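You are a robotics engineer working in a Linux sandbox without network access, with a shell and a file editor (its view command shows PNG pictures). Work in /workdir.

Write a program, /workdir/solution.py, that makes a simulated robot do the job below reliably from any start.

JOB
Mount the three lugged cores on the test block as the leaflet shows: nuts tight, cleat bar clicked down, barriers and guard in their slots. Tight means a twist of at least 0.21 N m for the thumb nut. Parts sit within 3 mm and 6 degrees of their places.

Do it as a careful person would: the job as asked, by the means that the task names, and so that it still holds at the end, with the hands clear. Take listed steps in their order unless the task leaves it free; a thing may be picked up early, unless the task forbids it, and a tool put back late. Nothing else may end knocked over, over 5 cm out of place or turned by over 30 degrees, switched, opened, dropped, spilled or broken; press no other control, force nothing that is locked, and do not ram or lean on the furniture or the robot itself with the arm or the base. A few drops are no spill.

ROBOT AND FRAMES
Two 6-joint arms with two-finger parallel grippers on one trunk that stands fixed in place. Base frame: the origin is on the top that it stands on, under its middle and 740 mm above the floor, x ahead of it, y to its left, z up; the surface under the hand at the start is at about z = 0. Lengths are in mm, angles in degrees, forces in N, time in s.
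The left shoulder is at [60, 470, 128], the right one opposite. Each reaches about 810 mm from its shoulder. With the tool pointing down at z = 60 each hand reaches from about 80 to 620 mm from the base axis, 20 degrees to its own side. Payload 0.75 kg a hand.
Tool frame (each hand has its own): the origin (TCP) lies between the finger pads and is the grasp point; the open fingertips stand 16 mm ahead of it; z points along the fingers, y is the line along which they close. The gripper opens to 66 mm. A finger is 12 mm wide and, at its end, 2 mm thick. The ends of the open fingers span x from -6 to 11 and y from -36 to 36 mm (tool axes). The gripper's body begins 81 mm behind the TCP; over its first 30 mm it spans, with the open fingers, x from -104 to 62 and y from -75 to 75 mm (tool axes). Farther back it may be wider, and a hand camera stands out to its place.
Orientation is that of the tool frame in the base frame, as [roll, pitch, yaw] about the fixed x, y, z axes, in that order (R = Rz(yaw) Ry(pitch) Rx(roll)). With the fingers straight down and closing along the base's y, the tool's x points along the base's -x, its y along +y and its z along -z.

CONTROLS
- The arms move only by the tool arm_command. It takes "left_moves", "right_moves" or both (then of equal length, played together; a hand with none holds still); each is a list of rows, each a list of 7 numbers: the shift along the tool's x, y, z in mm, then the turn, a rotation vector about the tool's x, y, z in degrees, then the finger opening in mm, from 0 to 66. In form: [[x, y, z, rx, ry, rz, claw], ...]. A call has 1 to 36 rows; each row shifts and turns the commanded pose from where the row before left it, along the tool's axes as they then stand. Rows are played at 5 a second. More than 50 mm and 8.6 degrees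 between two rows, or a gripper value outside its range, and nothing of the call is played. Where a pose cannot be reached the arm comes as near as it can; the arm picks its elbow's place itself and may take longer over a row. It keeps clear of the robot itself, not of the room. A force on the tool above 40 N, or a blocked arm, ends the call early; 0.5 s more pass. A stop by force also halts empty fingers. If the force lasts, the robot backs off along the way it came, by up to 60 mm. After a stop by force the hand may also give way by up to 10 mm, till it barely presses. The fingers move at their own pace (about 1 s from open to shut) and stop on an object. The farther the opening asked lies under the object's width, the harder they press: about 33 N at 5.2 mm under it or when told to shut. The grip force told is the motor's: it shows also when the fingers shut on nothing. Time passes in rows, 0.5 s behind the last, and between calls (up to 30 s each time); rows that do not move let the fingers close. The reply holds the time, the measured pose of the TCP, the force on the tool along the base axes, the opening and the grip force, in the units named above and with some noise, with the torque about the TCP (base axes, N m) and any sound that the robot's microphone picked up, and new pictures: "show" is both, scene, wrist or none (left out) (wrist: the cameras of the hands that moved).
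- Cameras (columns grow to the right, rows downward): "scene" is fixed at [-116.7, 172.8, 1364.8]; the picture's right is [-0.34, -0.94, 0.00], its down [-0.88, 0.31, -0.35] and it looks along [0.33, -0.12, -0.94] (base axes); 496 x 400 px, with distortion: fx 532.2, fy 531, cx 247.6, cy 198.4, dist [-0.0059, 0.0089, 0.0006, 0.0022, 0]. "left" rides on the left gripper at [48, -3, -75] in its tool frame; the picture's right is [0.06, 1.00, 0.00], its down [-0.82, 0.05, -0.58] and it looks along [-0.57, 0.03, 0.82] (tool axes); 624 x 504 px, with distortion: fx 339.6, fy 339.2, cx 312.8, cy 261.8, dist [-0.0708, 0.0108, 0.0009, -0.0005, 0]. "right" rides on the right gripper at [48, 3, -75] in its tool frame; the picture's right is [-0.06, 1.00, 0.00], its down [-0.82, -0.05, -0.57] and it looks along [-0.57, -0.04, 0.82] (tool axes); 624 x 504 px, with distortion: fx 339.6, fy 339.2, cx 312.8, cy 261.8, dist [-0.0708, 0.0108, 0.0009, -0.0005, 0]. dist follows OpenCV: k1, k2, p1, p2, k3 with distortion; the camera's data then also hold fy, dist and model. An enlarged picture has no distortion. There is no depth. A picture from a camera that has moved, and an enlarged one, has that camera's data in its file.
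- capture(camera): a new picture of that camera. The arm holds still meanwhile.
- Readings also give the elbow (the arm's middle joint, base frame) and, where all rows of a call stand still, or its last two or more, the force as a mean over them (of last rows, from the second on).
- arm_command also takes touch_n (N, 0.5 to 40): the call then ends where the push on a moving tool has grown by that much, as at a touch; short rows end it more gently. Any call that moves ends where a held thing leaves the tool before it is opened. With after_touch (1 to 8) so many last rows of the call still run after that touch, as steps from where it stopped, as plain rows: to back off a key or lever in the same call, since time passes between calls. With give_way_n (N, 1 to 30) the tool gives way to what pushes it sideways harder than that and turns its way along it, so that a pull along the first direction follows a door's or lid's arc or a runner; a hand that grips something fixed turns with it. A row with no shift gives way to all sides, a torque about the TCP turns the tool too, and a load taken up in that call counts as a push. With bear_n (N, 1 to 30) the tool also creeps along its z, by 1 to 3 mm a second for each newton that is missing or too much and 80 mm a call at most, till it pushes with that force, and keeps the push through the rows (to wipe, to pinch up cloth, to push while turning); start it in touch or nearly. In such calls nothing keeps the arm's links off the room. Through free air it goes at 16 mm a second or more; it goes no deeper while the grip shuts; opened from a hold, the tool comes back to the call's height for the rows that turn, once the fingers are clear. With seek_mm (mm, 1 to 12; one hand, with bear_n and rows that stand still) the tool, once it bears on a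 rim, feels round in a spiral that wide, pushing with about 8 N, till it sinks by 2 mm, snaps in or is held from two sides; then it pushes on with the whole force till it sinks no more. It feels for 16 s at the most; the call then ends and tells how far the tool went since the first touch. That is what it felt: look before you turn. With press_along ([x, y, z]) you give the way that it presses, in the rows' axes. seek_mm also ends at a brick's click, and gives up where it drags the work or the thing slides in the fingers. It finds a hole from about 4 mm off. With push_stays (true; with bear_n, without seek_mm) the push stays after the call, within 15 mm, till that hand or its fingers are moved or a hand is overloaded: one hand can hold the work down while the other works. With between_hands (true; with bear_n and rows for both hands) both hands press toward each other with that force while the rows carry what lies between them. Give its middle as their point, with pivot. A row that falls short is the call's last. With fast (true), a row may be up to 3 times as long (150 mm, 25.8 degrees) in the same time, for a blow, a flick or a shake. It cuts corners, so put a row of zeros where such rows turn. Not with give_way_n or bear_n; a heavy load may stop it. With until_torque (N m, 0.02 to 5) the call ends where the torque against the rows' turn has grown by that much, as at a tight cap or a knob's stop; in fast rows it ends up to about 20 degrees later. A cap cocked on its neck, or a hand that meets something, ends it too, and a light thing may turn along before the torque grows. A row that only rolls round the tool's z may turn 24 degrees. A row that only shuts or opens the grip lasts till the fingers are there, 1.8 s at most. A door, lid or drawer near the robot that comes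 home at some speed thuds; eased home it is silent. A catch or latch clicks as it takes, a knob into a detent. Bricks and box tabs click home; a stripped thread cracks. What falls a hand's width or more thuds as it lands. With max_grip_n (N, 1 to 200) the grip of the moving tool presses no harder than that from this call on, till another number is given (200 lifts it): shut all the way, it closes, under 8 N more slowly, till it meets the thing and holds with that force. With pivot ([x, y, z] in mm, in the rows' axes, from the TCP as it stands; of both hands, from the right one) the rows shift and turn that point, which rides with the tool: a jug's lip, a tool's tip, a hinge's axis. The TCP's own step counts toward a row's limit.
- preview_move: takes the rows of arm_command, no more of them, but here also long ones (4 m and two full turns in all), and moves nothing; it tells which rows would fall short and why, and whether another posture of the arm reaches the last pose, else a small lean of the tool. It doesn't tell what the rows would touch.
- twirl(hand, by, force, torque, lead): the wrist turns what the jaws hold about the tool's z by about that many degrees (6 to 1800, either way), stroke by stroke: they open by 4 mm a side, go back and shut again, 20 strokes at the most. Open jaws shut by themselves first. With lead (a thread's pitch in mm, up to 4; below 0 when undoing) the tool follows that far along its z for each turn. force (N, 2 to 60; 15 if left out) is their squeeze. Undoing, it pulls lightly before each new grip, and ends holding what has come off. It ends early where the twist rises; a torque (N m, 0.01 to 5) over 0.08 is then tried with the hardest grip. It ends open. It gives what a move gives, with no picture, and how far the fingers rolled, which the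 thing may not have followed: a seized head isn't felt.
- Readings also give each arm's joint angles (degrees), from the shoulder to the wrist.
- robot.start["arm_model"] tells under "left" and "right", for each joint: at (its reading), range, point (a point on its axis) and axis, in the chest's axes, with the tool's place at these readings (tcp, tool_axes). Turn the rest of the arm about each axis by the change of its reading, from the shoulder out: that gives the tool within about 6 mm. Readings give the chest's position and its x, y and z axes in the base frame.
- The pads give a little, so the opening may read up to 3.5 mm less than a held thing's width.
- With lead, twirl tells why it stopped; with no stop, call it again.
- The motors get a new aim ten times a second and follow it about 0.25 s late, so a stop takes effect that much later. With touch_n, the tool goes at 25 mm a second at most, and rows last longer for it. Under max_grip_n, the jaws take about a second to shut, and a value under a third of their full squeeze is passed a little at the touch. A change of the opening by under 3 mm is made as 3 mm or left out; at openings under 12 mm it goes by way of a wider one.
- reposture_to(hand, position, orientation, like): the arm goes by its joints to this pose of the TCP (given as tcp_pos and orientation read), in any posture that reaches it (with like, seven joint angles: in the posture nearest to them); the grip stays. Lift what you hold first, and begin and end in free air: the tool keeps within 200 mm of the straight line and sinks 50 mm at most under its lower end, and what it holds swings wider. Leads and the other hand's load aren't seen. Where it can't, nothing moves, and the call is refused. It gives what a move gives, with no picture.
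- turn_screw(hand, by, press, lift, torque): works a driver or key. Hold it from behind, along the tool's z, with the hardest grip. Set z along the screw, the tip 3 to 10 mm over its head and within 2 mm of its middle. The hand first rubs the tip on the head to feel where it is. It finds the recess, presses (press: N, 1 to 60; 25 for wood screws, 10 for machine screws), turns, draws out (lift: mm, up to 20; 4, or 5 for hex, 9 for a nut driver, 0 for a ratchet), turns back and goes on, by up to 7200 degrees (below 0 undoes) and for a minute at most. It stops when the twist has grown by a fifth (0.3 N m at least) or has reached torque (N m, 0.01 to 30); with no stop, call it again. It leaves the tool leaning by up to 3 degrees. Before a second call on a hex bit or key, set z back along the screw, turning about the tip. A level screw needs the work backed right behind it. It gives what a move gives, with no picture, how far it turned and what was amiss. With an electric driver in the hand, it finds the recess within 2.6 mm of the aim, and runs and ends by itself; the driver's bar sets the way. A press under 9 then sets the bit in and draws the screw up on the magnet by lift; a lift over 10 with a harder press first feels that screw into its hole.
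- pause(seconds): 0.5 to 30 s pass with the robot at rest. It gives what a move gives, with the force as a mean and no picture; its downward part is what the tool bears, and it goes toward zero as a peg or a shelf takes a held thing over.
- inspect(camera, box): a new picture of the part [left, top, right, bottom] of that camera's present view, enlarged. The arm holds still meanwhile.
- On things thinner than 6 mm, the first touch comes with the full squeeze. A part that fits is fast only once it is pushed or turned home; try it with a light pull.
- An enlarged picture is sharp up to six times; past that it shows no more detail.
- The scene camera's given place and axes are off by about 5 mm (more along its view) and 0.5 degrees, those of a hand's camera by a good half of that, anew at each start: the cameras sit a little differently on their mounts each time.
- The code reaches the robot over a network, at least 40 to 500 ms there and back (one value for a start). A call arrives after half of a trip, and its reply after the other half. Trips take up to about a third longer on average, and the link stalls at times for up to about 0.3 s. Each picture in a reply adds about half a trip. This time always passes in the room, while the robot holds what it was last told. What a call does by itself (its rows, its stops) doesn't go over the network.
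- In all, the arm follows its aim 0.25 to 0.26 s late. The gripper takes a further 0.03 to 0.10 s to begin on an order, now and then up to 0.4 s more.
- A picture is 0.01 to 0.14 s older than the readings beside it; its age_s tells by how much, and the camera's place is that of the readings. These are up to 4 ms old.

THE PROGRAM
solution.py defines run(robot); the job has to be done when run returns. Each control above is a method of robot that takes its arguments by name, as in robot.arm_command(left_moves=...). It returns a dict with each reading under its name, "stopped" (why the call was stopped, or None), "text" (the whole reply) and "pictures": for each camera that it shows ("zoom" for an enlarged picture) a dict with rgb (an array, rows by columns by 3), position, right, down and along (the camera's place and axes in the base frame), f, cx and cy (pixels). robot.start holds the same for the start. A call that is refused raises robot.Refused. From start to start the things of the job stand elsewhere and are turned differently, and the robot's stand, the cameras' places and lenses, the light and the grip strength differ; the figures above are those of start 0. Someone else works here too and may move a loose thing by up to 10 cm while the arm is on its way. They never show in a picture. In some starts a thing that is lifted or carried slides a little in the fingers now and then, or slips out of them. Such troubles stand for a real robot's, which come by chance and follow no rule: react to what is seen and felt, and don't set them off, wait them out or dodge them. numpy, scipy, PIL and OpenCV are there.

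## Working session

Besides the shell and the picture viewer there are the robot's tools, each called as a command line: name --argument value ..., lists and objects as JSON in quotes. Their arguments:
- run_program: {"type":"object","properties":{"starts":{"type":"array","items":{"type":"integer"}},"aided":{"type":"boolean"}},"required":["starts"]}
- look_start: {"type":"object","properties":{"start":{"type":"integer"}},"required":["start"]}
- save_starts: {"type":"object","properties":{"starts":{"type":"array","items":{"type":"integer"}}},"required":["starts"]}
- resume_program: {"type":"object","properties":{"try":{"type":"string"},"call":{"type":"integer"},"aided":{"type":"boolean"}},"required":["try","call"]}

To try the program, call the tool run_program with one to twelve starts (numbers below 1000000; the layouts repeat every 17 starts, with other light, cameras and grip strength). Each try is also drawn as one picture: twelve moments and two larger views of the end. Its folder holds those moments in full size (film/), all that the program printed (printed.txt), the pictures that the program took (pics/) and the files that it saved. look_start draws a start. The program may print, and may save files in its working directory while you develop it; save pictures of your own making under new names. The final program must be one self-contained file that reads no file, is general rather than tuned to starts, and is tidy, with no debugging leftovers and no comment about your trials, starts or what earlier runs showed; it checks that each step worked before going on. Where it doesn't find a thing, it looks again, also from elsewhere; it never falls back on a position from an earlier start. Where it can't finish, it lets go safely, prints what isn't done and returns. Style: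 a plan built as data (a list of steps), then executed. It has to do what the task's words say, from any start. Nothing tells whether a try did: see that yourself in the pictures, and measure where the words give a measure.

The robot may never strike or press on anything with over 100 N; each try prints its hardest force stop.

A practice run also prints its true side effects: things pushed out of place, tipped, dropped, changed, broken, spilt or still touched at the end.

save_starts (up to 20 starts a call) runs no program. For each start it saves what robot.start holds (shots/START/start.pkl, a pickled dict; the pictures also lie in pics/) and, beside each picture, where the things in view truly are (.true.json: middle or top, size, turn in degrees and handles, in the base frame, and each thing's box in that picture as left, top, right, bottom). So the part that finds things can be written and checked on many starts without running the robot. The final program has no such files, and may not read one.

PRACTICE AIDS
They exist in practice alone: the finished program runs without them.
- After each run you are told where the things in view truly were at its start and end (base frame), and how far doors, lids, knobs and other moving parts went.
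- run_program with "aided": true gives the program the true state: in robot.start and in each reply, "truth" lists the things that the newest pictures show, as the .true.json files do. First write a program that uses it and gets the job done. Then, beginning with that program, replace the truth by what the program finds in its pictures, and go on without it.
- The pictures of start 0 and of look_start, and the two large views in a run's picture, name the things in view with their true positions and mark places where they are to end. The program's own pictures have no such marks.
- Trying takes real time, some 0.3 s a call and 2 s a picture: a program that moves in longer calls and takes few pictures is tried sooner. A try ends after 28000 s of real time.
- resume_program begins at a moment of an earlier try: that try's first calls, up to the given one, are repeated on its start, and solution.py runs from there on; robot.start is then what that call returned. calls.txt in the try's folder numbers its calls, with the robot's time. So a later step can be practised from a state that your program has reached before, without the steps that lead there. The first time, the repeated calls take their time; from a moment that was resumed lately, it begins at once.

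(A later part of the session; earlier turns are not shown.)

View /workdir/v/a.png

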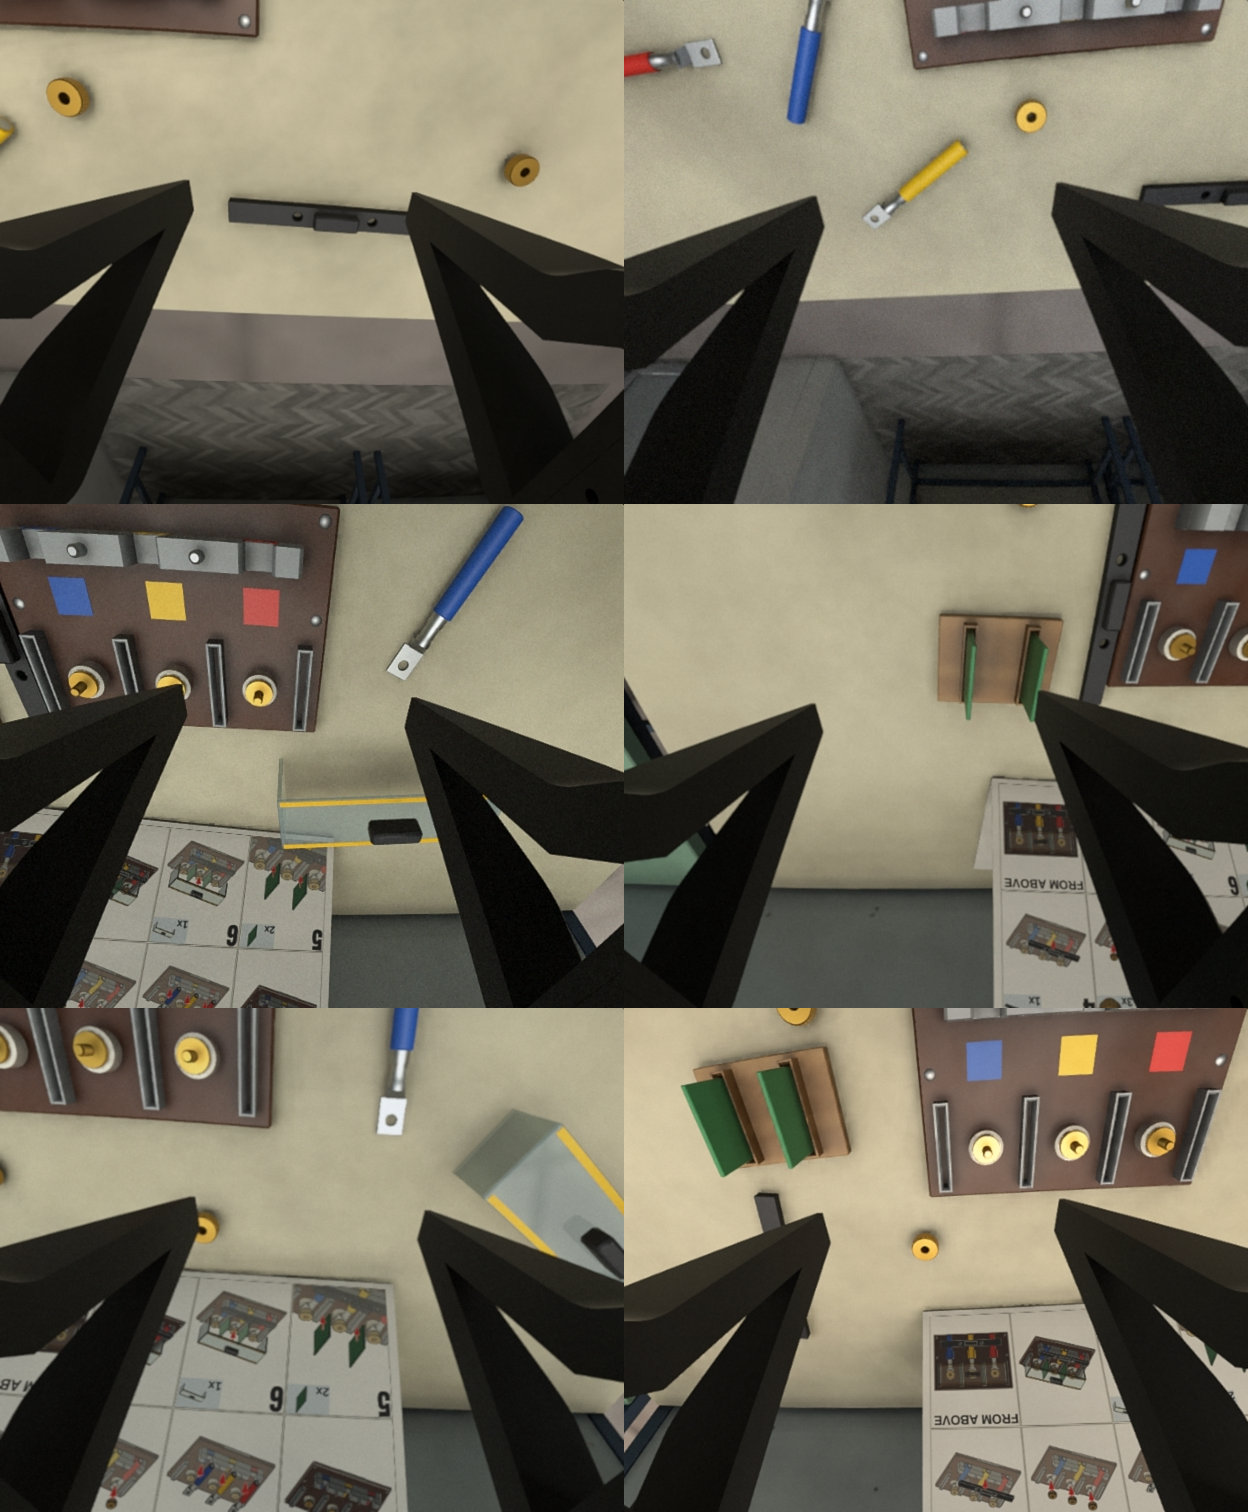

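```bash
cd /workdir; cat > solution.py <<'EOF'
import numpy as np, cv2, json, os, pickle
from scipy.spatial.transform import Rotation as Rot
def run(robot):
    s=robot.start
    print(os.getcwd(), [k for k in dir(robot) if not k.startswith('_')])
    print(s.get('truth'))
    r=robot.inspect(camera='right', box=[290,290,624,504])
    print(r['text']); print({k:{a:(b if a!='rgb' else b.shape) for a,b in v.items()} for k,v in r['pictures'].items()}); print(r.get('truth'))
    # tilt the left camera toward the leaflet
    r=robot.arm_command(left_moves=[[0,0,0,0,0,0,66]]*3, show='none'); print(r['text'])
    r=robot.arm_command(left_moves=[[0,0,-10,0,-8,0,66]]*5, show='wrist'); print(r['text'])
    r=robot.arm_command(left_moves=[[0,0,0,0,0,0,66]]*3, show='none'); print(r['text'])
    r=robot.arm_command(left_moves=[[0,-20,0,0,-8,0,66]]*4, show='wrist'); print(r['text'])
    for b in ([100,0,320,180],[300,0,520,180],[100,140,320,320],[300,140,520,320]):
        r=robot.inspect(camera='left', box=b)
    r=robot.inspect(camera='scene', box=[160,0,340,110])
    r=robot.inspect(camera='scene', box=[205,140,325,230])
    print({k:{a:(b if a!='rgb' else b.shape) for a,b in v.items()} for k,v in r['pictures'].items()})
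EOF
```

```text
(no output)
```

run_program --starts '[1]' --aided true

```text
start 1: the program ran to its end; ended at 10 s after 11 calls; force stops 0; side effects: none; picture: runs/003_start1/film.png
truly, at the start (base frame, mm): lugged core middle [102.0, 179.0, 9.0], turned -82.0 degrees; lugged core middle [292.0, 276.0, 9.0], turned -86.0 degrees; lugged core middle [121.0, 293.0, 9.0], turned -63.0 degrees; phase barrier middle [278.0, -183.0, 42.0], turned -88.0 degrees; phase barrier middle [279.0, -243.0, 42.0], turned -88.0 degrees; terminal guard middle [423.0, 463.0, 47.0], turned 59.0 degrees; thumb nut middle [467.0, 117.0, 9.0], turned -100.0 degrees; thumb nut middle [427.0, -89.0, 9.0], turned 95.0 degrees; thumb nut middle [201.0, -169.0, 9.0], turned 95.0 degrees; cleat bar middle [461.0, -264.0, 12.0], turned 173.0 degrees; slotted plywood holder middle [278.0, -213.0, 13.0], turned -88.0 degrees; leaflet middle [620.0, 109.0, 133.0], turned -89.0 degrees
truly, at the end (base frame, mm): lugged core middle [102.0, 179.0, 9.0], turned -82.0 degrees; lugged core middle [292.0, 276.0, 9.0], turned -86.0 degrees; lugged core middle [121.0, 293.0, 9.0], turned -63.0 degrees; phase barrier middle [278.0, -183.0, 42.0], turned -88.0 degrees; phase barrier middle [279.0, -243.0, 42.0], turned -88.0 degrees; terminal guard middle [423.0, 463.0, 47.0], turned 59.0 degrees; thumb nut middle [467.0, 117.0, 9.0], turned -100.0 degrees; thumb nut middle [427.0, -89.0, 9.0], turned 95.0 degrees; thumb nut middle [201.0, -169.0, 9.0], turned 95.0 degrees; cleat bar middle [461.0, -264.0, 12.0], turned 173.0 degrees; slotted plywood holder middle [278.0, -213.0, 13.0], turned -88.0 degrees; leaflet middle [620.0, 109.0, 133.0], turned -89.0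 degrees
, 179.0]
left_ft_force: [5.8, -6.7, 3.6]
left_torque: [0.07, 0.14, -0.06]
left_grip_width: 65.9
left_gripper_force: 0.1
left_joint angles: [58.0, -9.7, 0.0, 99.5, -34.4, 71.6, 63.1]
left_elbow: [64.0, 463.0, 433.9]
right_tcp_pos: [282.4, -54.2, 259.4]
right_orientation: [-179.2, -0.4, -179.6]
right_ft_force: [4.7, 6.1, 4.7]
right_torque: [-0.09, 0.11, 0.04]
right_grip_width: 65.9
right_gripper_force: 0.1
right_joint angles: [61.9, 26.8, 0.0, 45.7, 0.0, 108.4, 61.4]
right_elbow: [149.0, -303.9, 369.1]
left joints allow a turn about the tool's z of: [230.0, -110.0]
chest position: [-0.2, 0.0, 128.2]
chest axes: [[1.0, 0.0, 0.0], [0.0, 1.0, 0.0], [0.0, 0.0, 1.0]]
time_s: 5.2
left_tcp_pos: [348.0, 212.3, 278.5]
left_orientation: [178.2, 38.9, 178.8]
left_ft_force: [6.6, -6.4, 2.8]
left_mean force: [5.72, -6.99, 3.57]
left_torque: [0.09, 0.12, -0.03]
left_grip_width: 65.9
left_gripper_force: 0.0
left_joint angles: [58.1, -9.8, 0.0, 99.7, -34.9, 71.6, 63.3]
left_elbow: [64.0, 463.0, 433.9]
right_tcp_pos: [282.3, -54.2, 259.3]
right_orientation: [-179.2, -0.4, -179.6]
right_ft_force: [3.1, 5.7, 3.4]
right_mean force: [3.46, 6.08, 4.41]
right_torque: [-0.06, 0.05, 0.01]
right_grip_width: 65.9
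right_gripper_force: 0.1
right_joint angles: [61.9, 26.8, 0.0, 45.7, 0.0, 108.4, 61.4]
right_elbow: [149.0, -303.9, 369.1]
left joints allow a turn about the tool's z of: [230.0, -110.0]
chest position: [-0.2, 0.0, 128.2]
chest axes: [[1.0, 0.0, 0.0], [0.0, 1.0, 0.0], [0.0, 0.0, 1.0]]
time_s: 6.8
left_tcp_pos: [346.8, 134.4, 283.6]
left_orientation: [179.4, 71.0, 179.3]
left_ft_force: [1.4, 0.7, 3.4]
left_torque: [0.0, 0.18, -0.1]
left_grip_width: 65.9
left_gripper_force: 0.0
left_joint angles: [73.7, 0.1, 0.0, 105.2, -74.9, 69.9, 99.6]
left_elbow: [77.0, 412.1, 428.2]
right_tcp_pos: [282.3, -54.3, 259.2]
right_orientation: [-179.2, -0.4, -179.6]
right_ft_force: [3.3, 4.8, 2.9]
right_torque: [-0.05, 0.09, 0.01]
right_grip_width: 65.9
right_gripper_force: 0.2
right_joint angles: [61.9, 26.8, 0.0, 45.7, 0.0, 108.4, 61.4]
right_elbow: [149.0, -303.9, 369.1]
left joints allow a turn about the tool's z of: [270.0, -70.0]
chest position: [-0.2, 0.0, 128.2]
chest axes: [[1.0, 0.0, 0.0], [0.0, 1.0, 0.0], [0.0, 0.0, 1.0]]
{'zoom': {'position': array([-179.5,   68.2, 1120.1]), 'right': array([ 0.0501, -0.9987,  0.    ]), 'down': array([-0.9361, -0.047 , -0.3485]), 'along': array([ 0.3481,  0.0175, -0.9373]), 'f': 1881.0, 'cx': 176.2, 'cy': 252.6, 'age_s': 0.074, 'rgb': (394, 496, 3)}}
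```

```bash
cd /workdir; ls -R runs/003_start1; head -c 5000 runs/003_start1/printed.txt; cat runs/003_start1/calls.txt
```

```text
runs/003_start1:
calls.txt
film
film.png
pics
printed.txt
solution.py

runs/003_start1/film:
00_0s.png
01_0s.png
02_0s.png
03_5s.png
04_5s.png
05_5s.png
06_5s.png
07_5s.png
08_5s.png
09_10s.png
10_10s.png
11_10s.png

runs/003_start1/pics:
000_left.json
000_left.png
000_right.json
000_right.png
000_scene.json
000_scene.png
001_zoom.json
001_zoom.png
003_left.json
003_left.png
006_left.json
006_left.png
007_zoom.json
007_zoom.png
008_zoom.json
008_zoom.png
009_zoom.json
009_zoom.png
010_zoom.json
010_zoom.png
011_zoom.json
011_zoom.png
012_zoom.json
012_zoom.png
/workdir/runs/003_start1 ['Refused', 'start']
[{'name': 'lugged core', 'centre': [102.0, 179.0, 9.0], 'size': [22.0, 150.0, 18.0], 'yaw': -82.0, 'tilt': 0, 'foot_top_z': [0.0, 18.0]}, {'name': 'lugged core', 'centre': [292.0, 276.0, 9.0], 'size': [22.0, 150.0, 18.0], 'yaw': -86.0, 'tilt': 0, 'foot_top_z': [0.0, 18.0]}, {'name': 'lugged core', 'centre': [121.0, 293.0, 9.0], 'size': [22.0, 150.0, 18.0], 'yaw': -63.0, 'tilt': 0, 'foot_top_z': [0.0, 18.0]}, {'name': 'phase barrier', 'centre': [278.0, -183.0, 42.0], 'size': [4.0, 70.0, 60.0], 'yaw': -88.0, 'tilt': 0, 'foot_top_z': [12.0, 72.0]}, {'name': 'phase barrier', 'centre': [279.0, -243.0, 42.0], 'size': [4.0, 70.0, 60.0], 'yaw': -88.0, 'tilt': 0, 'foot_top_z': [12.0, 72.0]}, {'name': 'terminal guard', 'centre': [423.0, 463.0, 47.0], 'size': [229.0, 70.0, 94.0], 'yaw': 59.0, 'tilt': 0, 'foot_top_z': [0.0, 94.0]}, {'name': 'thumb nut', 'centre': [467.0, 117.0, 9.0], 'size': [29.0, 29.0, 18.0], 'yaw': -100.0, 'tilt': 0, 'foot_top_z': [0.0, 18.0]}, {'name': 'thumb nut', 'centre': [427.0, -89.0, 9.0], 'size': [29.0, 29.0, 18.0], 'yaw':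 95.0, 'tilt': 0, 'foot_top_z': [0.0, 18.0]}, {'name': 'thumb nut', 'centre': [201.0, -169.0, 9.0], 'size': [29.0, 29.0, 18.0], 'yaw': 95.0, 'tilt': 0, 'foot_top_z': [0.0, 18.0]}, {'name': 'cleat bar', 'centre': [461.0, -264.0, 12.0], 'size': [210.0, 22.0, 24.0], 'yaw': 173.0, 'tilt': 0, 'foot_top_z': [0.0, 24.0]}, {'name': 'slotted plywood holder', 'centre': [278.0, -213.0, 13.0], 'size': [120.0, 90.0, 26.0], 'yaw': -88.0, 'tilt': 0, 'foot_top_z': [0.0, 26.0]}, {'name': 'leaflet', 'centre': [620.0, 109.0, 133.0], 'size': [420.0, 193.0, 265.0], 'yaw': -89.0, 'tilt': 0, 'foot_top_z': [0.0, 265.0]}]
1.71 times; it has an f, cx and cy of its own
{'zoom': {'position': array([234.8, -50.7, 334.9]), 'right': array([ 0.0522,  0.9985, -0.0168]), 'down': array([ 0.8231, -0.0334,  0.567 ]), 'along': array([ 0.5655, -0.0435, -0.8236]), 'f': 581.7, 'cx': 40.3, 'cy': 6.8, 'age_s': 0.045, 'rgb': (503, 624, 3)}}
[{'name': 'lugged core', 'centre': [102.0, 179.0, 9.0], 'size': [22.0, 150.0, 18.0], 'yaw': -82.0, 'tilt': 0, 'foot_top_z': [0.0, 18.0]}, {'name': 'lugged core', 'centre': [292.0, 276.0, 9.0], 'size': [22.0, 150.0, 18.0], 'yaw': -86.0, 'tilt': 0, 'foot_top_z': [0.0, 18.0]}, {'name': 'lugged core', 'centre': [121.0, 293.0, 9.0], 'size': [22.0, 150.0, 18.0], 'yaw': -63.0, 'tilt': 0, 'foot_top_z': [0.0, 18.0]}, {'name': 'phase barrier', 'centre': [278.0, -183.0, 42.0], 'size': [4.0, 70.0, 60.0], 'yaw': -88.0, 'tilt': 0, 'foot_top_z': [12.0, 72.0]}, {'name': 'phase barrier', 'centre': [279.0, -243.0, 42.0], 'size': [4.0, 70.0, 60.0], 'yaw': -88.0, 'tilt': 0, 'foot_top_z': [12.0, 72.0]}, {'name': 'terminal guard', 'centre': [423.0, 463.0, 47.0], 'size': [229.0, 70.0, 94.0], 'yaw': 59.0, 'tilt': 0, 'foot_top_z': [0.0, 94.0]}, {'name': 'thumb nut', 'centre': [467.0, 117.0, 9.0], 'size':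 [29.0, 29.0, 18.0], 'yaw': -100.0, 'tilt': 0, 'foot_top_z': [0.0, 18.0]}, {'name': 'thumb nut', 'centre': [427.0, -89.0, 9.0], 'size': [29.0, 29.0, 18.0], 'yaw': 95.0, 'tilt': 0, 'foot_top_z': [0.0, 18.0]}, {'name': 'thumb nut', 'centre': [201.0, -169.0, 9.0], 'size': [29.0, 29.0, 18.0], 'yaw': 95.0, 'tilt': 0, 'foot_top_z': [0.0, 18.0]}, {'name': 'cleat bar', 'centre': [461.0, -264.0, 12.0], 'size': [210.0, 22.0, 24.0], 'yaw': 173.0, 'tilt': 0, 'foot_top_z': [0.0, 24.0]}, {'name': 'slotted plywood holder', 'centre': [278.0, -213.0, 13.0], 'size': [120.0, 90.0, 26.0], 'yaw': -88.0, 'tilt': 0, 'foot_top_z': [0.0, 26.0]}, {'name': 'leaflet', 'centre': [620.0, 109.0, 133.0], 'size': [420.0, 193.0, 265.0], 'yaw': -89.0, 'tilt': 0, 'foot_top_z': [0.0, 265.0]}]
time_s: 1.8
left_tcp_pos: [360.4, 212.5, 233.3]
left_orientation: [179.2, -0.8, 179.8]
left_ft_force: [3.6, -3.1, 2.1]
left_mean force: [3.33, -2.57, 2.28]
left_torque: [0.01, 0.07, 0.02]
left_grip_width: 65.9
left_gripper_force: 0.0
left_joint angles: [40.7, 7.9, 0.0, 79.0, 0.0, 94.3, 40.4]
left_elbow: [136.0, 405.0, 416.9]
right_tcp_pos: [282.4, -54.1, 259.5]
right_orientation: [-179.2, -0.4, -179.6]
right_ft_force: [3.8, 7.3, 5.1]
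right_mean force: [3.86, 7.65, 5.38]
right_torque: [-0.06, 0.11, -0.01]
right_grip_width: 65.9
right_gripper_force: 0.1
right_joint angles: [61.8, 26.9, 0.0, 45.6, 0.0, 108.4, 61.4]
right_elbow: [149.0, -303.9, 369.1]
left joints allow a turn about the tool's z of: [210.0, -130.0]
chest position: [-0.2, 0.0, 128.2]
chest axes: [[1.0, 0.0, 0.0], [0.0, 1.0, 0.0], [0.0, 0.0, 1.0]]
time_s: 3.6
left_tcp_pos: [347.5, 211.4, 278.6]
left_orientation: [178.5, 38.6, 179.0]
left_ft_force: [5.8, -6.7, 3.6]
left_torque: [0.07, 0.14, -0.06]
left_grip_width: 65.9
left_gripper_force: 0.1
left_joint angles: [58.0, -9.7, 0.0, 99.5, -34.4, 71.6, 63.1]
left_elbow: [64.0, 463.0, 433.9]
right_tcp_pos: [282.4, -54.2, 259.4]
right_orientation: [-179.2, -0.4, -179.6]
right_ft_force: [4.7, 6.1, 4.7]
right_torque: [-0.09, 0.11, 0.04]
right_grip_width: 65.9
right_gripper_force: 0.1
right_joint angles: [61.91 0.2 s inspect
2 1.8 s arm_command
3 3.6 s arm_command
4 5.2 s arm_command
5 6.8 s arm_command
6 7.2 s inspect
7 7.7 s inspect
8 8.2 s inspect
9 8.6 s inspect
10 9.0 s inspect
11 9.5 s inspect
```

View /workdir/runs/003_start1/pics/003_left.png

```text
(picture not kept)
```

View /workdir/runs/003_start1/film.png

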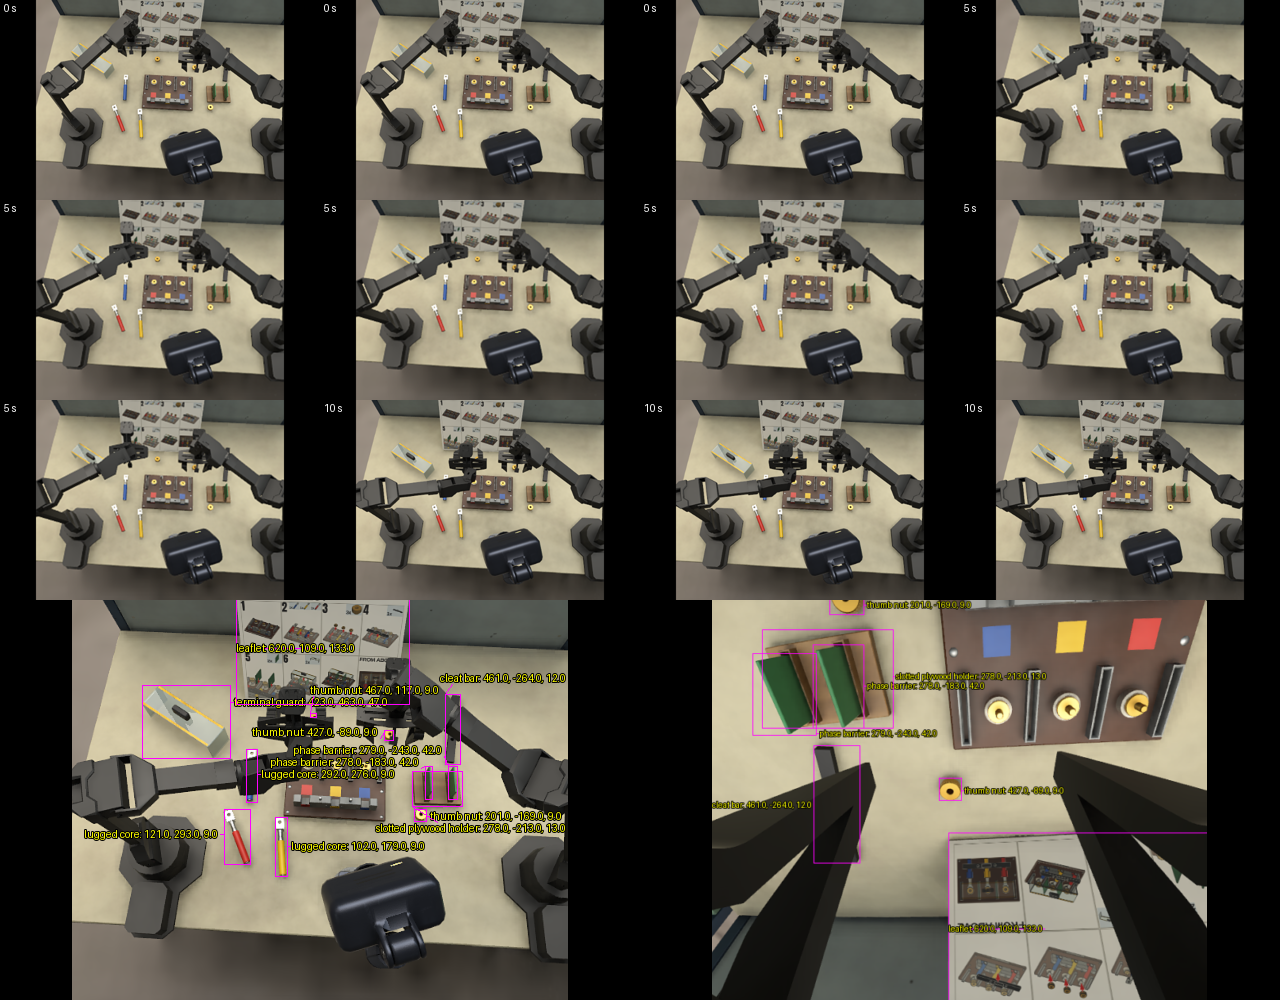

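View /workdir/runs/003_start1/pics/012_zoom.png

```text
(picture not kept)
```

```bash
cd /workdir; cat > solution.py <<'EOF'
import numpy as np, cv2, json, os, pickle
def run(robot):
    r=robot.arm_command(left_moves=[[0,0,-10,0,-8,0,66]]*5, show='wrist')
    for i,b in enumerate(([295,200,390,315],[200,200,295,315],[300,60,405,205],[200,55,305,205],[100,50,205,200],[5,45,110,195])):
        r=robot.inspect(camera='left', box=b)
        cv2.imwrite(f'z{i}.png', r['pictures']['zoom']['rgb'][::-1,::-1,::-1])
    r=robot.arm_command(left_moves=[[0,-40,0,0,0,0,66]]*4, right_moves=[[0,-40,0,0,0,0,66]]*4, show='wrist')
    for i,b in enumerate(([285,200,385,320],[190,200,290,320])):
        r=robot.inspect(camera='left', box=b)
        cv2.imwrite(f'z{i+6}.png', r['pictures']['zoom']['rgb'][::-1,::-1,::-1])
EOF
```

```text
(no output)
```

run_program --starts '[1]' --aided true

```text
start 1: the program ran to its end; ended at 8 s after 10 calls; force stops 0; side effects: none; picture: runs/004_start1/film.png
truly, at the start (base frame, mm): lugged core middle [102.0, 179.0, 9.0], turned -82.0 degrees; lugged core middle [292.0, 276.0, 9.0], turned -86.0 degrees; lugged core middle [121.0, 293.0, 9.0], turned -63.0 degrees; phase barrier middle [278.0, -183.0, 42.0], turned -88.0 degrees; phase barrier middle [279.0, -243.0, 42.0], turned -88.0 degrees; terminal guard middle [423.0, 463.0, 47.0], turned 59.0 degrees; thumb nut middle [467.0, 117.0, 9.0], turned -100.0 degrees; thumb nut middle [427.0, -89.0, 9.0], turned 95.0 degrees; thumb nut middle [201.0, -169.0, 9.0], turned 95.0 degrees; cleat bar middle [461.0, -264.0, 12.0], turned 173.0 degrees; slotted plywood holder middle [278.0, -213.0, 13.0], turned -88.0 degrees; leaflet middle [620.0, 109.0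, 133.0], turned -89.0 degrees
truly, at the end (base frame, mm): lugged core middle [102.0, 179.0, 9.0], turned -82.0 degrees; lugged core middle [292.0, 276.0, 9.0], turned -86.0 degrees; lugged core middle [121.0, 293.0, 9.0], turned -63.0 degrees; phase barrier middle [278.0, -183.0, 42.0], turned -88.0 degrees; phase barrier middle [279.0, -243.0, 42.0], turned -88.0 degrees; terminal guard middle [423.0, 463.0, 47.0], turned 59.0 degrees; thumb nut middle [467.0, 117.0, 9.0], turned -100.0 degrees; thumb nut middle [427.0, -89.0, 9.0], turned 95.0 degrees; thumb nut middle [201.0, -169.0, 9.0], turned 95.0 degrees; cleat bar middle [461.0, -264.0, 12.0], turned 173.0 degrees; slotted plywood holder middle [278.0, -213.0, 13.0], turned -88.0 degrees; leaflet middle [620.0, 109.0, 133.0], turned -89.0 degrees
```

```bash
cd /workdir; python3 -c "
import cv2, numpy as np,glob
d=sorted(glob.glob('runs/*'))[-1]
ims=[cv2.resize(cv2.imread(f'{d}/z{i}.png'),(420,560)) for i in (0,1,6,7,2,3,4,5)]
cv2.imwrite('v/a.png',np.vstack([np.hstack(ims[r*4:r*4+4]) for r in range(2)]))
"
```

```text
(no output)
```

View /workdir/v/a.png

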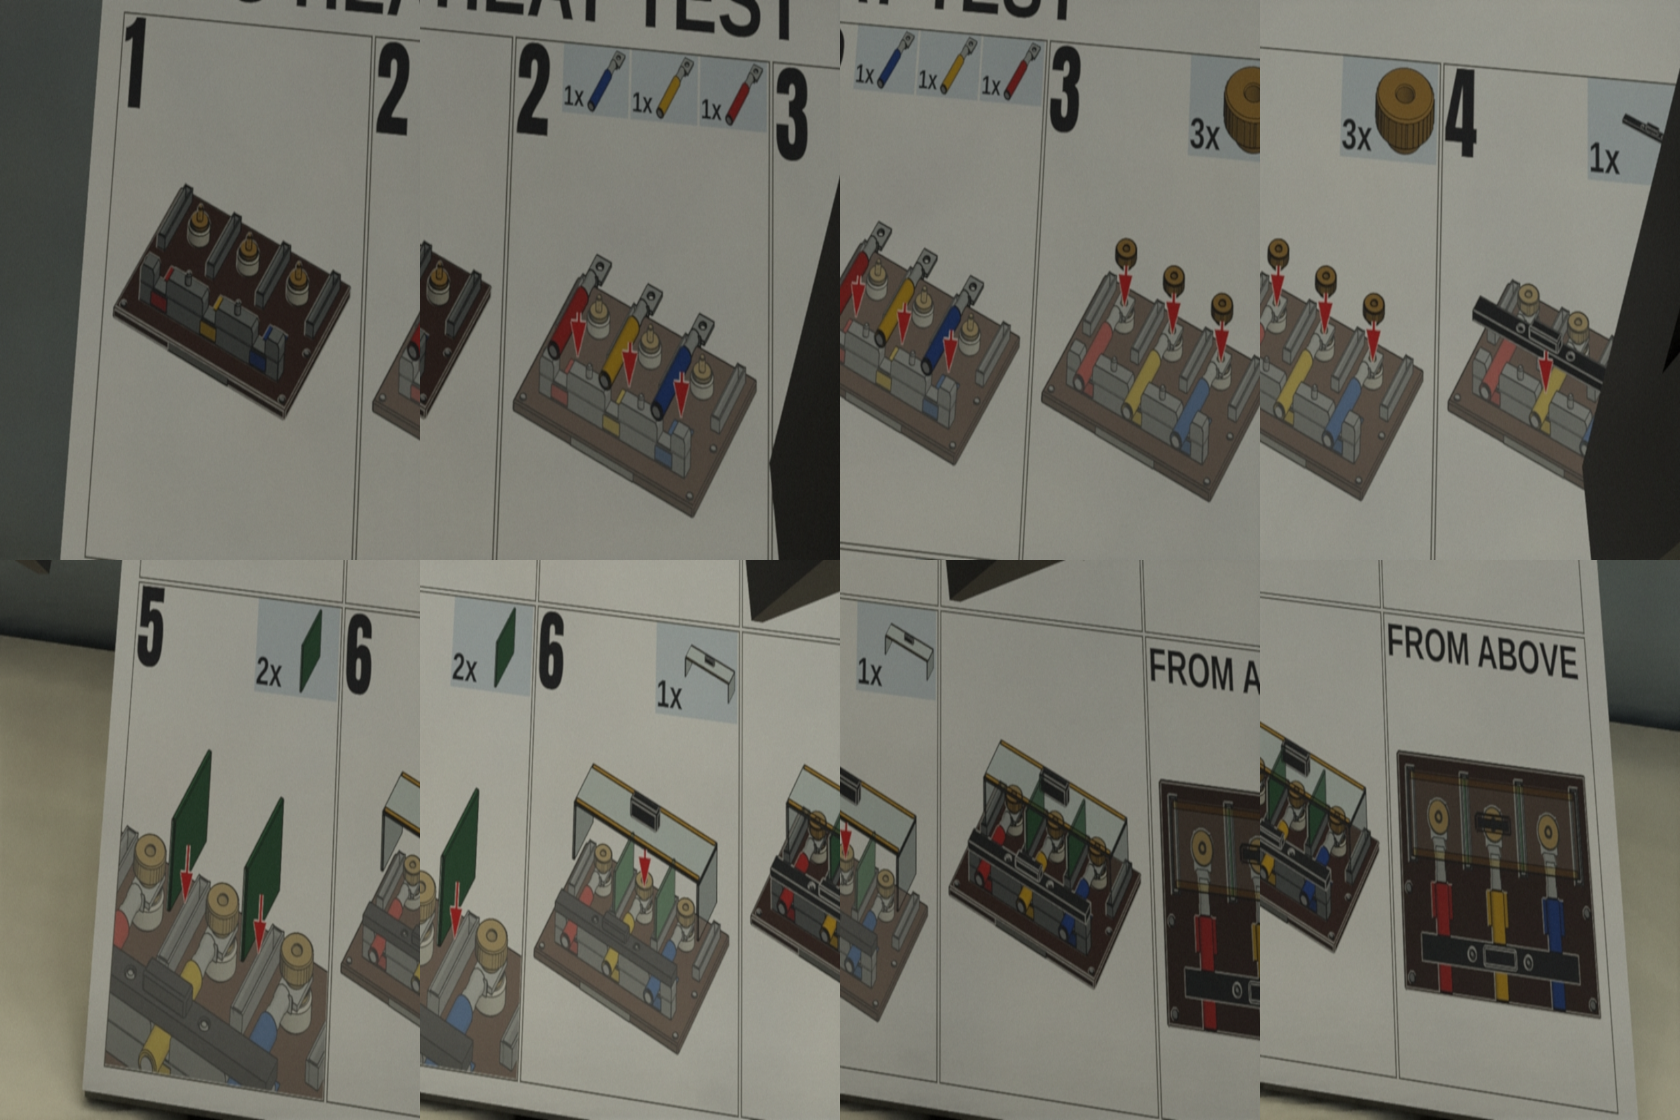

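```bash
mkdir -p /workdir/dev; cd /workdir; cat > dev/base.py <<'EOF'
import numpy as np, cv2, pickle
from scipy.spatial.transform import Rotation as Rot
def pose(r,side):
    T=np.eye(4); T[:3,:3]=Rot.from_euler('xyz',r[side+'_orientation'],degrees=True).as_matrix(); T[:3,3]=r[side+'_tcp_pos']; return T
def down(x,y,z,yaw=0,pitch=0,roll=0):
    T=np.eye(4); T[:3,:3]=(Rot.from_euler('z',yaw,degrees=True)*Rot.from_euler('y',180-pitch,degrees=True)*Rot.from_euler('x',roll,degrees=True)).as_matrix(); T[:3,3]=x,y,z; return T
class Arm:
    def __init__(s,robot,side):
        s.robot=robot; s.side=side; s.r=robot.start; s.claw=66; s.log=[]
        s.cmd=pose(s.r,side); s.cmd[:3,:3]=down(0,0,0)[:3,:3]
    def rows(s,T,step=40,ang=7):
        A=s.cmd; rv=Rot.from_matrix(A[:3,:3].T@T[:3,:3]).as_rotvec(degrees=True); d=T[:3,3]-A[:3,3]
        n=int(max(1,np.ceil(np.linalg.norm(d)/step),np.ceil(np.linalg.norm(rv)/ang)))
        R=A[:3,:3]; out=[]
        for i in range(n):
            out.append([*map(float,R.T@d/n),*map(float,rv/n),s.claw]); R=R@Rot.from_rotvec(rv/n,degrees=True).as_matrix()
        s.cmd=T.copy(); return out
    def go(s,T,hold=1,show='none',step=40,ang=7,**kw):
        rows=s.rows(T,step,ang)+[[0,0,0,0,0,0,s.claw]]*hold
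        while rows:
            s.r=s.robot.arm_command(**{s.side+'_moves':rows[:36]},show=show if len(rows)<=36 else 'none',**kw); rows=rows[36:]
        return s.r
    def T(s): return pose(s.r,s.side)
    def err(s):
        T=s.T(); return np.r_[T[:3,3]-s.cmd[:3,3],Rot.from_matrix(T[:3,:3]@s.cmd[:3,:3].T).as_rotvec(degrees=True)]
    def snap(s,tag=''):
        r=s.robot.capture(camera=s.side); s.log.append(dict(tag=tag,side=s.side,cmd=s.cmd.copy(),T=s.T(),q=s.r[s.side+'_joint angles'],pic=r['pictures'][s.side],w=s.r[s.side+'_grip_width'],truth=r.get('truth'))); return r
    def zoom(s,box,tag=''):
        r=s.robot.inspect(camera=s.side,box=box); s.log.append(dict(tag=tag,side=s.side,cmd=s.cmd.copy(),T=s.T(),q=s.r[s.side+'_joint angles'],pic=r['pictures']['zoom'],w=s.r[s.side+'_grip_width'],truth=r.get('truth'))); return r
EOF
cat > solution.py <<'EOF'
import sys,time; sys.path.insert(0,'/workdir/dev')
from base import *
np.set_printoptions(precision=1,suppress=True,linewidth=150)
def run(robot):
    t0=time.time()
    L=Arm(robot,'left'); R=Arm(robot,'right')
    R.go(down(260,-380,260)); L.go(down(260,400,260))
    log=[]
    for b in ([205,140,325,230],[205,140,290,208],[240,140,325,208],[205,165,290,233],[240,165,325,233]):
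        r=robot.inspect(camera='scene',box=b); log.append(dict(tag='scene',pic=r['pictures']['zoom']))
    print(r.keys()); print('t',time.time()-t0)
    for x,y,z,yaw,pitch in [(290,60,230,0,-20),(290,60,180,0,0),(330,60,200,0,-10),(270,60,200,180,-20),(280,60,200,90,-20),(280,60,200,-90,-20),(290,110,150,-30,-10),(290,20,150,30,-10),(330,60,130,0,0),(260,60,130,0,0),(230,60,180,0,15),(260,160,160,-70,15)]:
        if yaw==180: L.go(down(x,y,230,-90,0)); 
        if yaw==90: L.go(down(x,y,230,-90,0)); L.go(down(x,y,230,0,0))
        if yaw==-90: L.go(down(x,y,230,0,0))
        L.go(down(x,y,z,yaw,pitch),hold=2); print(x,y,z,yaw,pitch,L.err(),L.r['left_joint angles'],L.r['stopped'],L.r['left_ft_force'])
        L.snap()
        L.zoom([60,0,330,218]);L.zoom([300,0,570,218])
    print('t',time.time()-t0)
    L.go(down(300,60,140),hold=2)
    for ax in range(3):
        for d in [1]*8+[-1]*12+[1]*4:
            T=L.cmd.copy(); T[ax,3]+=d; L.go(T,hold=0); print(ax,T[:3,3],L.T()[:3,3],L.err()[3:],L.r['left_joint angles'],L.r['left_ft_force'])
    print(L.r['text'])
    print('t',time.time()-t0)
    pickle.dump(log+L.log,open('log.pkl','wb'))
EOF
```

```text
(no output)
```

run_program --starts '[1]' --aided true

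```text
start 1: the program ran to its end; ended at 151 s after 132 calls; force stops 0; side effects: none; picture: runs/005_start1/film.png
truly, at the start (base frame, mm): lugged core middle [102.0, 179.0, 9.0], turned -82.0 degrees; lugged core middle [292.0, 276.0, 9.0], turned -86.0 degrees; lugged core middle [121.0, 293.0, 9.0], turned -63.0 degrees; phase barrier middle [278.0, -183.0, 42.0], turned -88.0 degrees; phase barrier middle [279.0, -243.0, 42.0], turned -88.0 degrees; terminal guard middle [423.0, 463.0, 47.0], turned 59.0 degrees; thumb nut middle [467.0, 117.0, 9.0], turned -100.0 degrees; thumb nut middle [427.0, -89.0, 9.0], turned 95.0 degrees; thumb nut middle [201.0, -169.0, 9.0], turned 95.0 degrees; cleat bar middle [461.0, -264.0, 12.0], turned 173.0 degrees; slotted plywood holder middle [278.0, -213.0, 13.0], turned -88.0 degrees; leaflet middle [620.0, 109.0, 133.0], turned -89.0 degrees
truly, at the end (base frame, mm): lugged core middle [102.0, 179.0, 9.0], turned -82.0 degrees; lugged core middle [292.0, 276.0, 9.0], turned -86.0 degrees; lugged core middle [121.0, 293.0, 9.0], turned -63.0 degrees; phase barrier middle [278.0, -183.0, 42.0], turned -88.0 degrees; phase barrier middle [279.0, -243.0, 42.0], turned -88.0 degrees; terminal guard middle [423.0, 463.0, 47.0], turned 59.0 degrees; thumb nut middle [467.0, 117.0, 9.0], turned -100.0 degrees; thumb nut middle [427.0, -89.0, 9.0], turned 95.0 degrees; thumb nut middle [201.0, -169.0, 9.0], turned 95.0 degrees; cleat bar middle [461.0, -264.0, 12.0], turned 173.0 degrees; slotted plywood holder middle [278.0, -213.0, 13.0], turned -88.0 degrees; leaflet middle [620.0, 109.0, 133.0], turned -89.0 degrees
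] [59.6, 25.0, 0.0, 71.4, 0.1, 85.6, 59.6] [-0.2, 0.2, -1.5]
2 [300.  60. 146.] [299.   62.4 142. ] [1.5 1.  0.1] [59.6, 25.0, 0.0, 71.4, 0.1, 85.5, 59.6] [0.7, -2.0, -0.1]
2 [300.  60. 145.] [299.4  62.1 142.1] [1.4 0.9 0.1] [59.6, 25.0, 0.0, 71.4, 0.1, 85.4, 59.6] [1.2, -1.2, -0.6]
2 [300.  60. 144.] [299.6  61.6 142.1] [1.3 0.8 0.1] [59.6, 25.0, 0.0, 71.4, 0.1, 85.2, 59.6] [2.2, -3.3, 1.0]
2 [300.  60. 143.] [299.9  60.7 142.3] [1.1 0.7 0.1] [59.6, 25.0, 0.0, 71.4, 0.1, 85.0, 59.6] [4.7, -6.8, 2.2]
2 [300.  60. 142.] [299.8  60.9 141. ] [1.1 0.7 0.1] [59.6, 25.0, 0.0, 71.6, 0.1, 84.7, 59.6] [4.4, -7.0, 1.8]
2 [300.  60. 141.] [300.   60.6 140.8] [1.  0.7 0.1] [59.6, 24.9, 0.0, 71.6, 0.1, 84.6, 59.6] [2.3, -3.5, 2.0]
2 [300.  60. 140.] [300.1  60.8 139.6] [0.9 0.6 0.1] [59.6, 24.9, 0.0, 71.9, 0.1, 84.3, 59.6] [3.3, -6.1, 3.1]
2 [300.  60. 139.] [299.9  60.6 138.9] [0.9 0.6 0.1] [59.6, 24.9, 0.0, 72.0, 0.1, 84.1, 59.6] [3.6, -5.2, 2.5]
2 [300.  60. 138.] [300.   60.7 138.1] [0.9 0.6 0.1] [59.6, 24.9, 0.0, 72.2, 0.1, 84.0, 59.6] [3.7, -5.9, 2.2]
2 [300.  60. 137.] [300.   60.7 137.6] [0.9 0.6 0.1] [59.6, 24.9, 0.0, 72.3, 0.1, 83.9, 59.6] [3.3, -5.0, 2.6]
2 [300.  60. 136.] [300.1  60.9 136.4] [0.8 0.6 0.1] [59.6, 24.9, 0.0, 72.5, 0.1, 83.6, 59.6] [3.2, -4.8, 2.4]
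2 [300.  60. 137.] [300.1  60.9 136.2] [0.9 0.6 0.1] [59.6, 24.9, 0.0, 72.5, 0.1, 83.6, 59.6] [2.4, -3.0, 0.5]
2 [300.  60. 138.] [299.8  61.3 136.1] [1.  0.6 0.1] [59.6, 24.9, 0.0, 72.5, 0.1, 83.7, 59.6] [1.5, -1.9, 0.1]
2 [300.  60. 139.] [299.1  61.9 136.4] [1.1 0.8 0.1] [59.6, 24.9, 0.0, 72.5, 0.1, 83.9, 59.6] [-0.9, 3.4, -1.3]
2 [300.  60. 140.] [298.8  62.4 136.5] [1.3 0.8 0.1] [59.6, 24.9, 0.0, 72.5, 0.1, 84.1, 59.6] [-2.2, 4.7, -2.3]
time_s: 151.1
left_tcp_pos: [298.8, 62.4, 136.5]
left_orientation: [178.7, -0.8, -179.9]
left_ft_force: [-2.2, 4.7, -2.3]
left_torque: [-0.11, -0.07, -0.03]
left_grip_width: 65.9
left_gripper_force: 0.1
left_joint angles: [59.6, 24.9, 0.0, 72.5, 0.1, 84.1, 59.6]
left_elbow: [151.2, 314.0, 375.0]
right_tcp_pos: [259.8, -381.7, 263.7]
right_orientation: [-180.0, -0.4, -179.6]
right_ft_force: [0.3, 0.8, 0.0]
right_torque: [0.01, 0.02, 0.0]
right_grip_width: 65.9
right_gripper_force: 0.0
right_joint angles: [23.6, -25.9, 0.0, 108.4, 0.2, 97.9, 23.2]
right_elbow: [-11.1, -501.0, 424.0]
left joints allow a turn about the tool's z of: [230.0, -110.0]
chest position: [-0.2, 0.0, 128.2]
chest axes: [[1.0, 0.0, 0.0], [0.0, 1.0, 0.0], [0.0, 0.0, 1.0]]
t 79.0184383392334
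```

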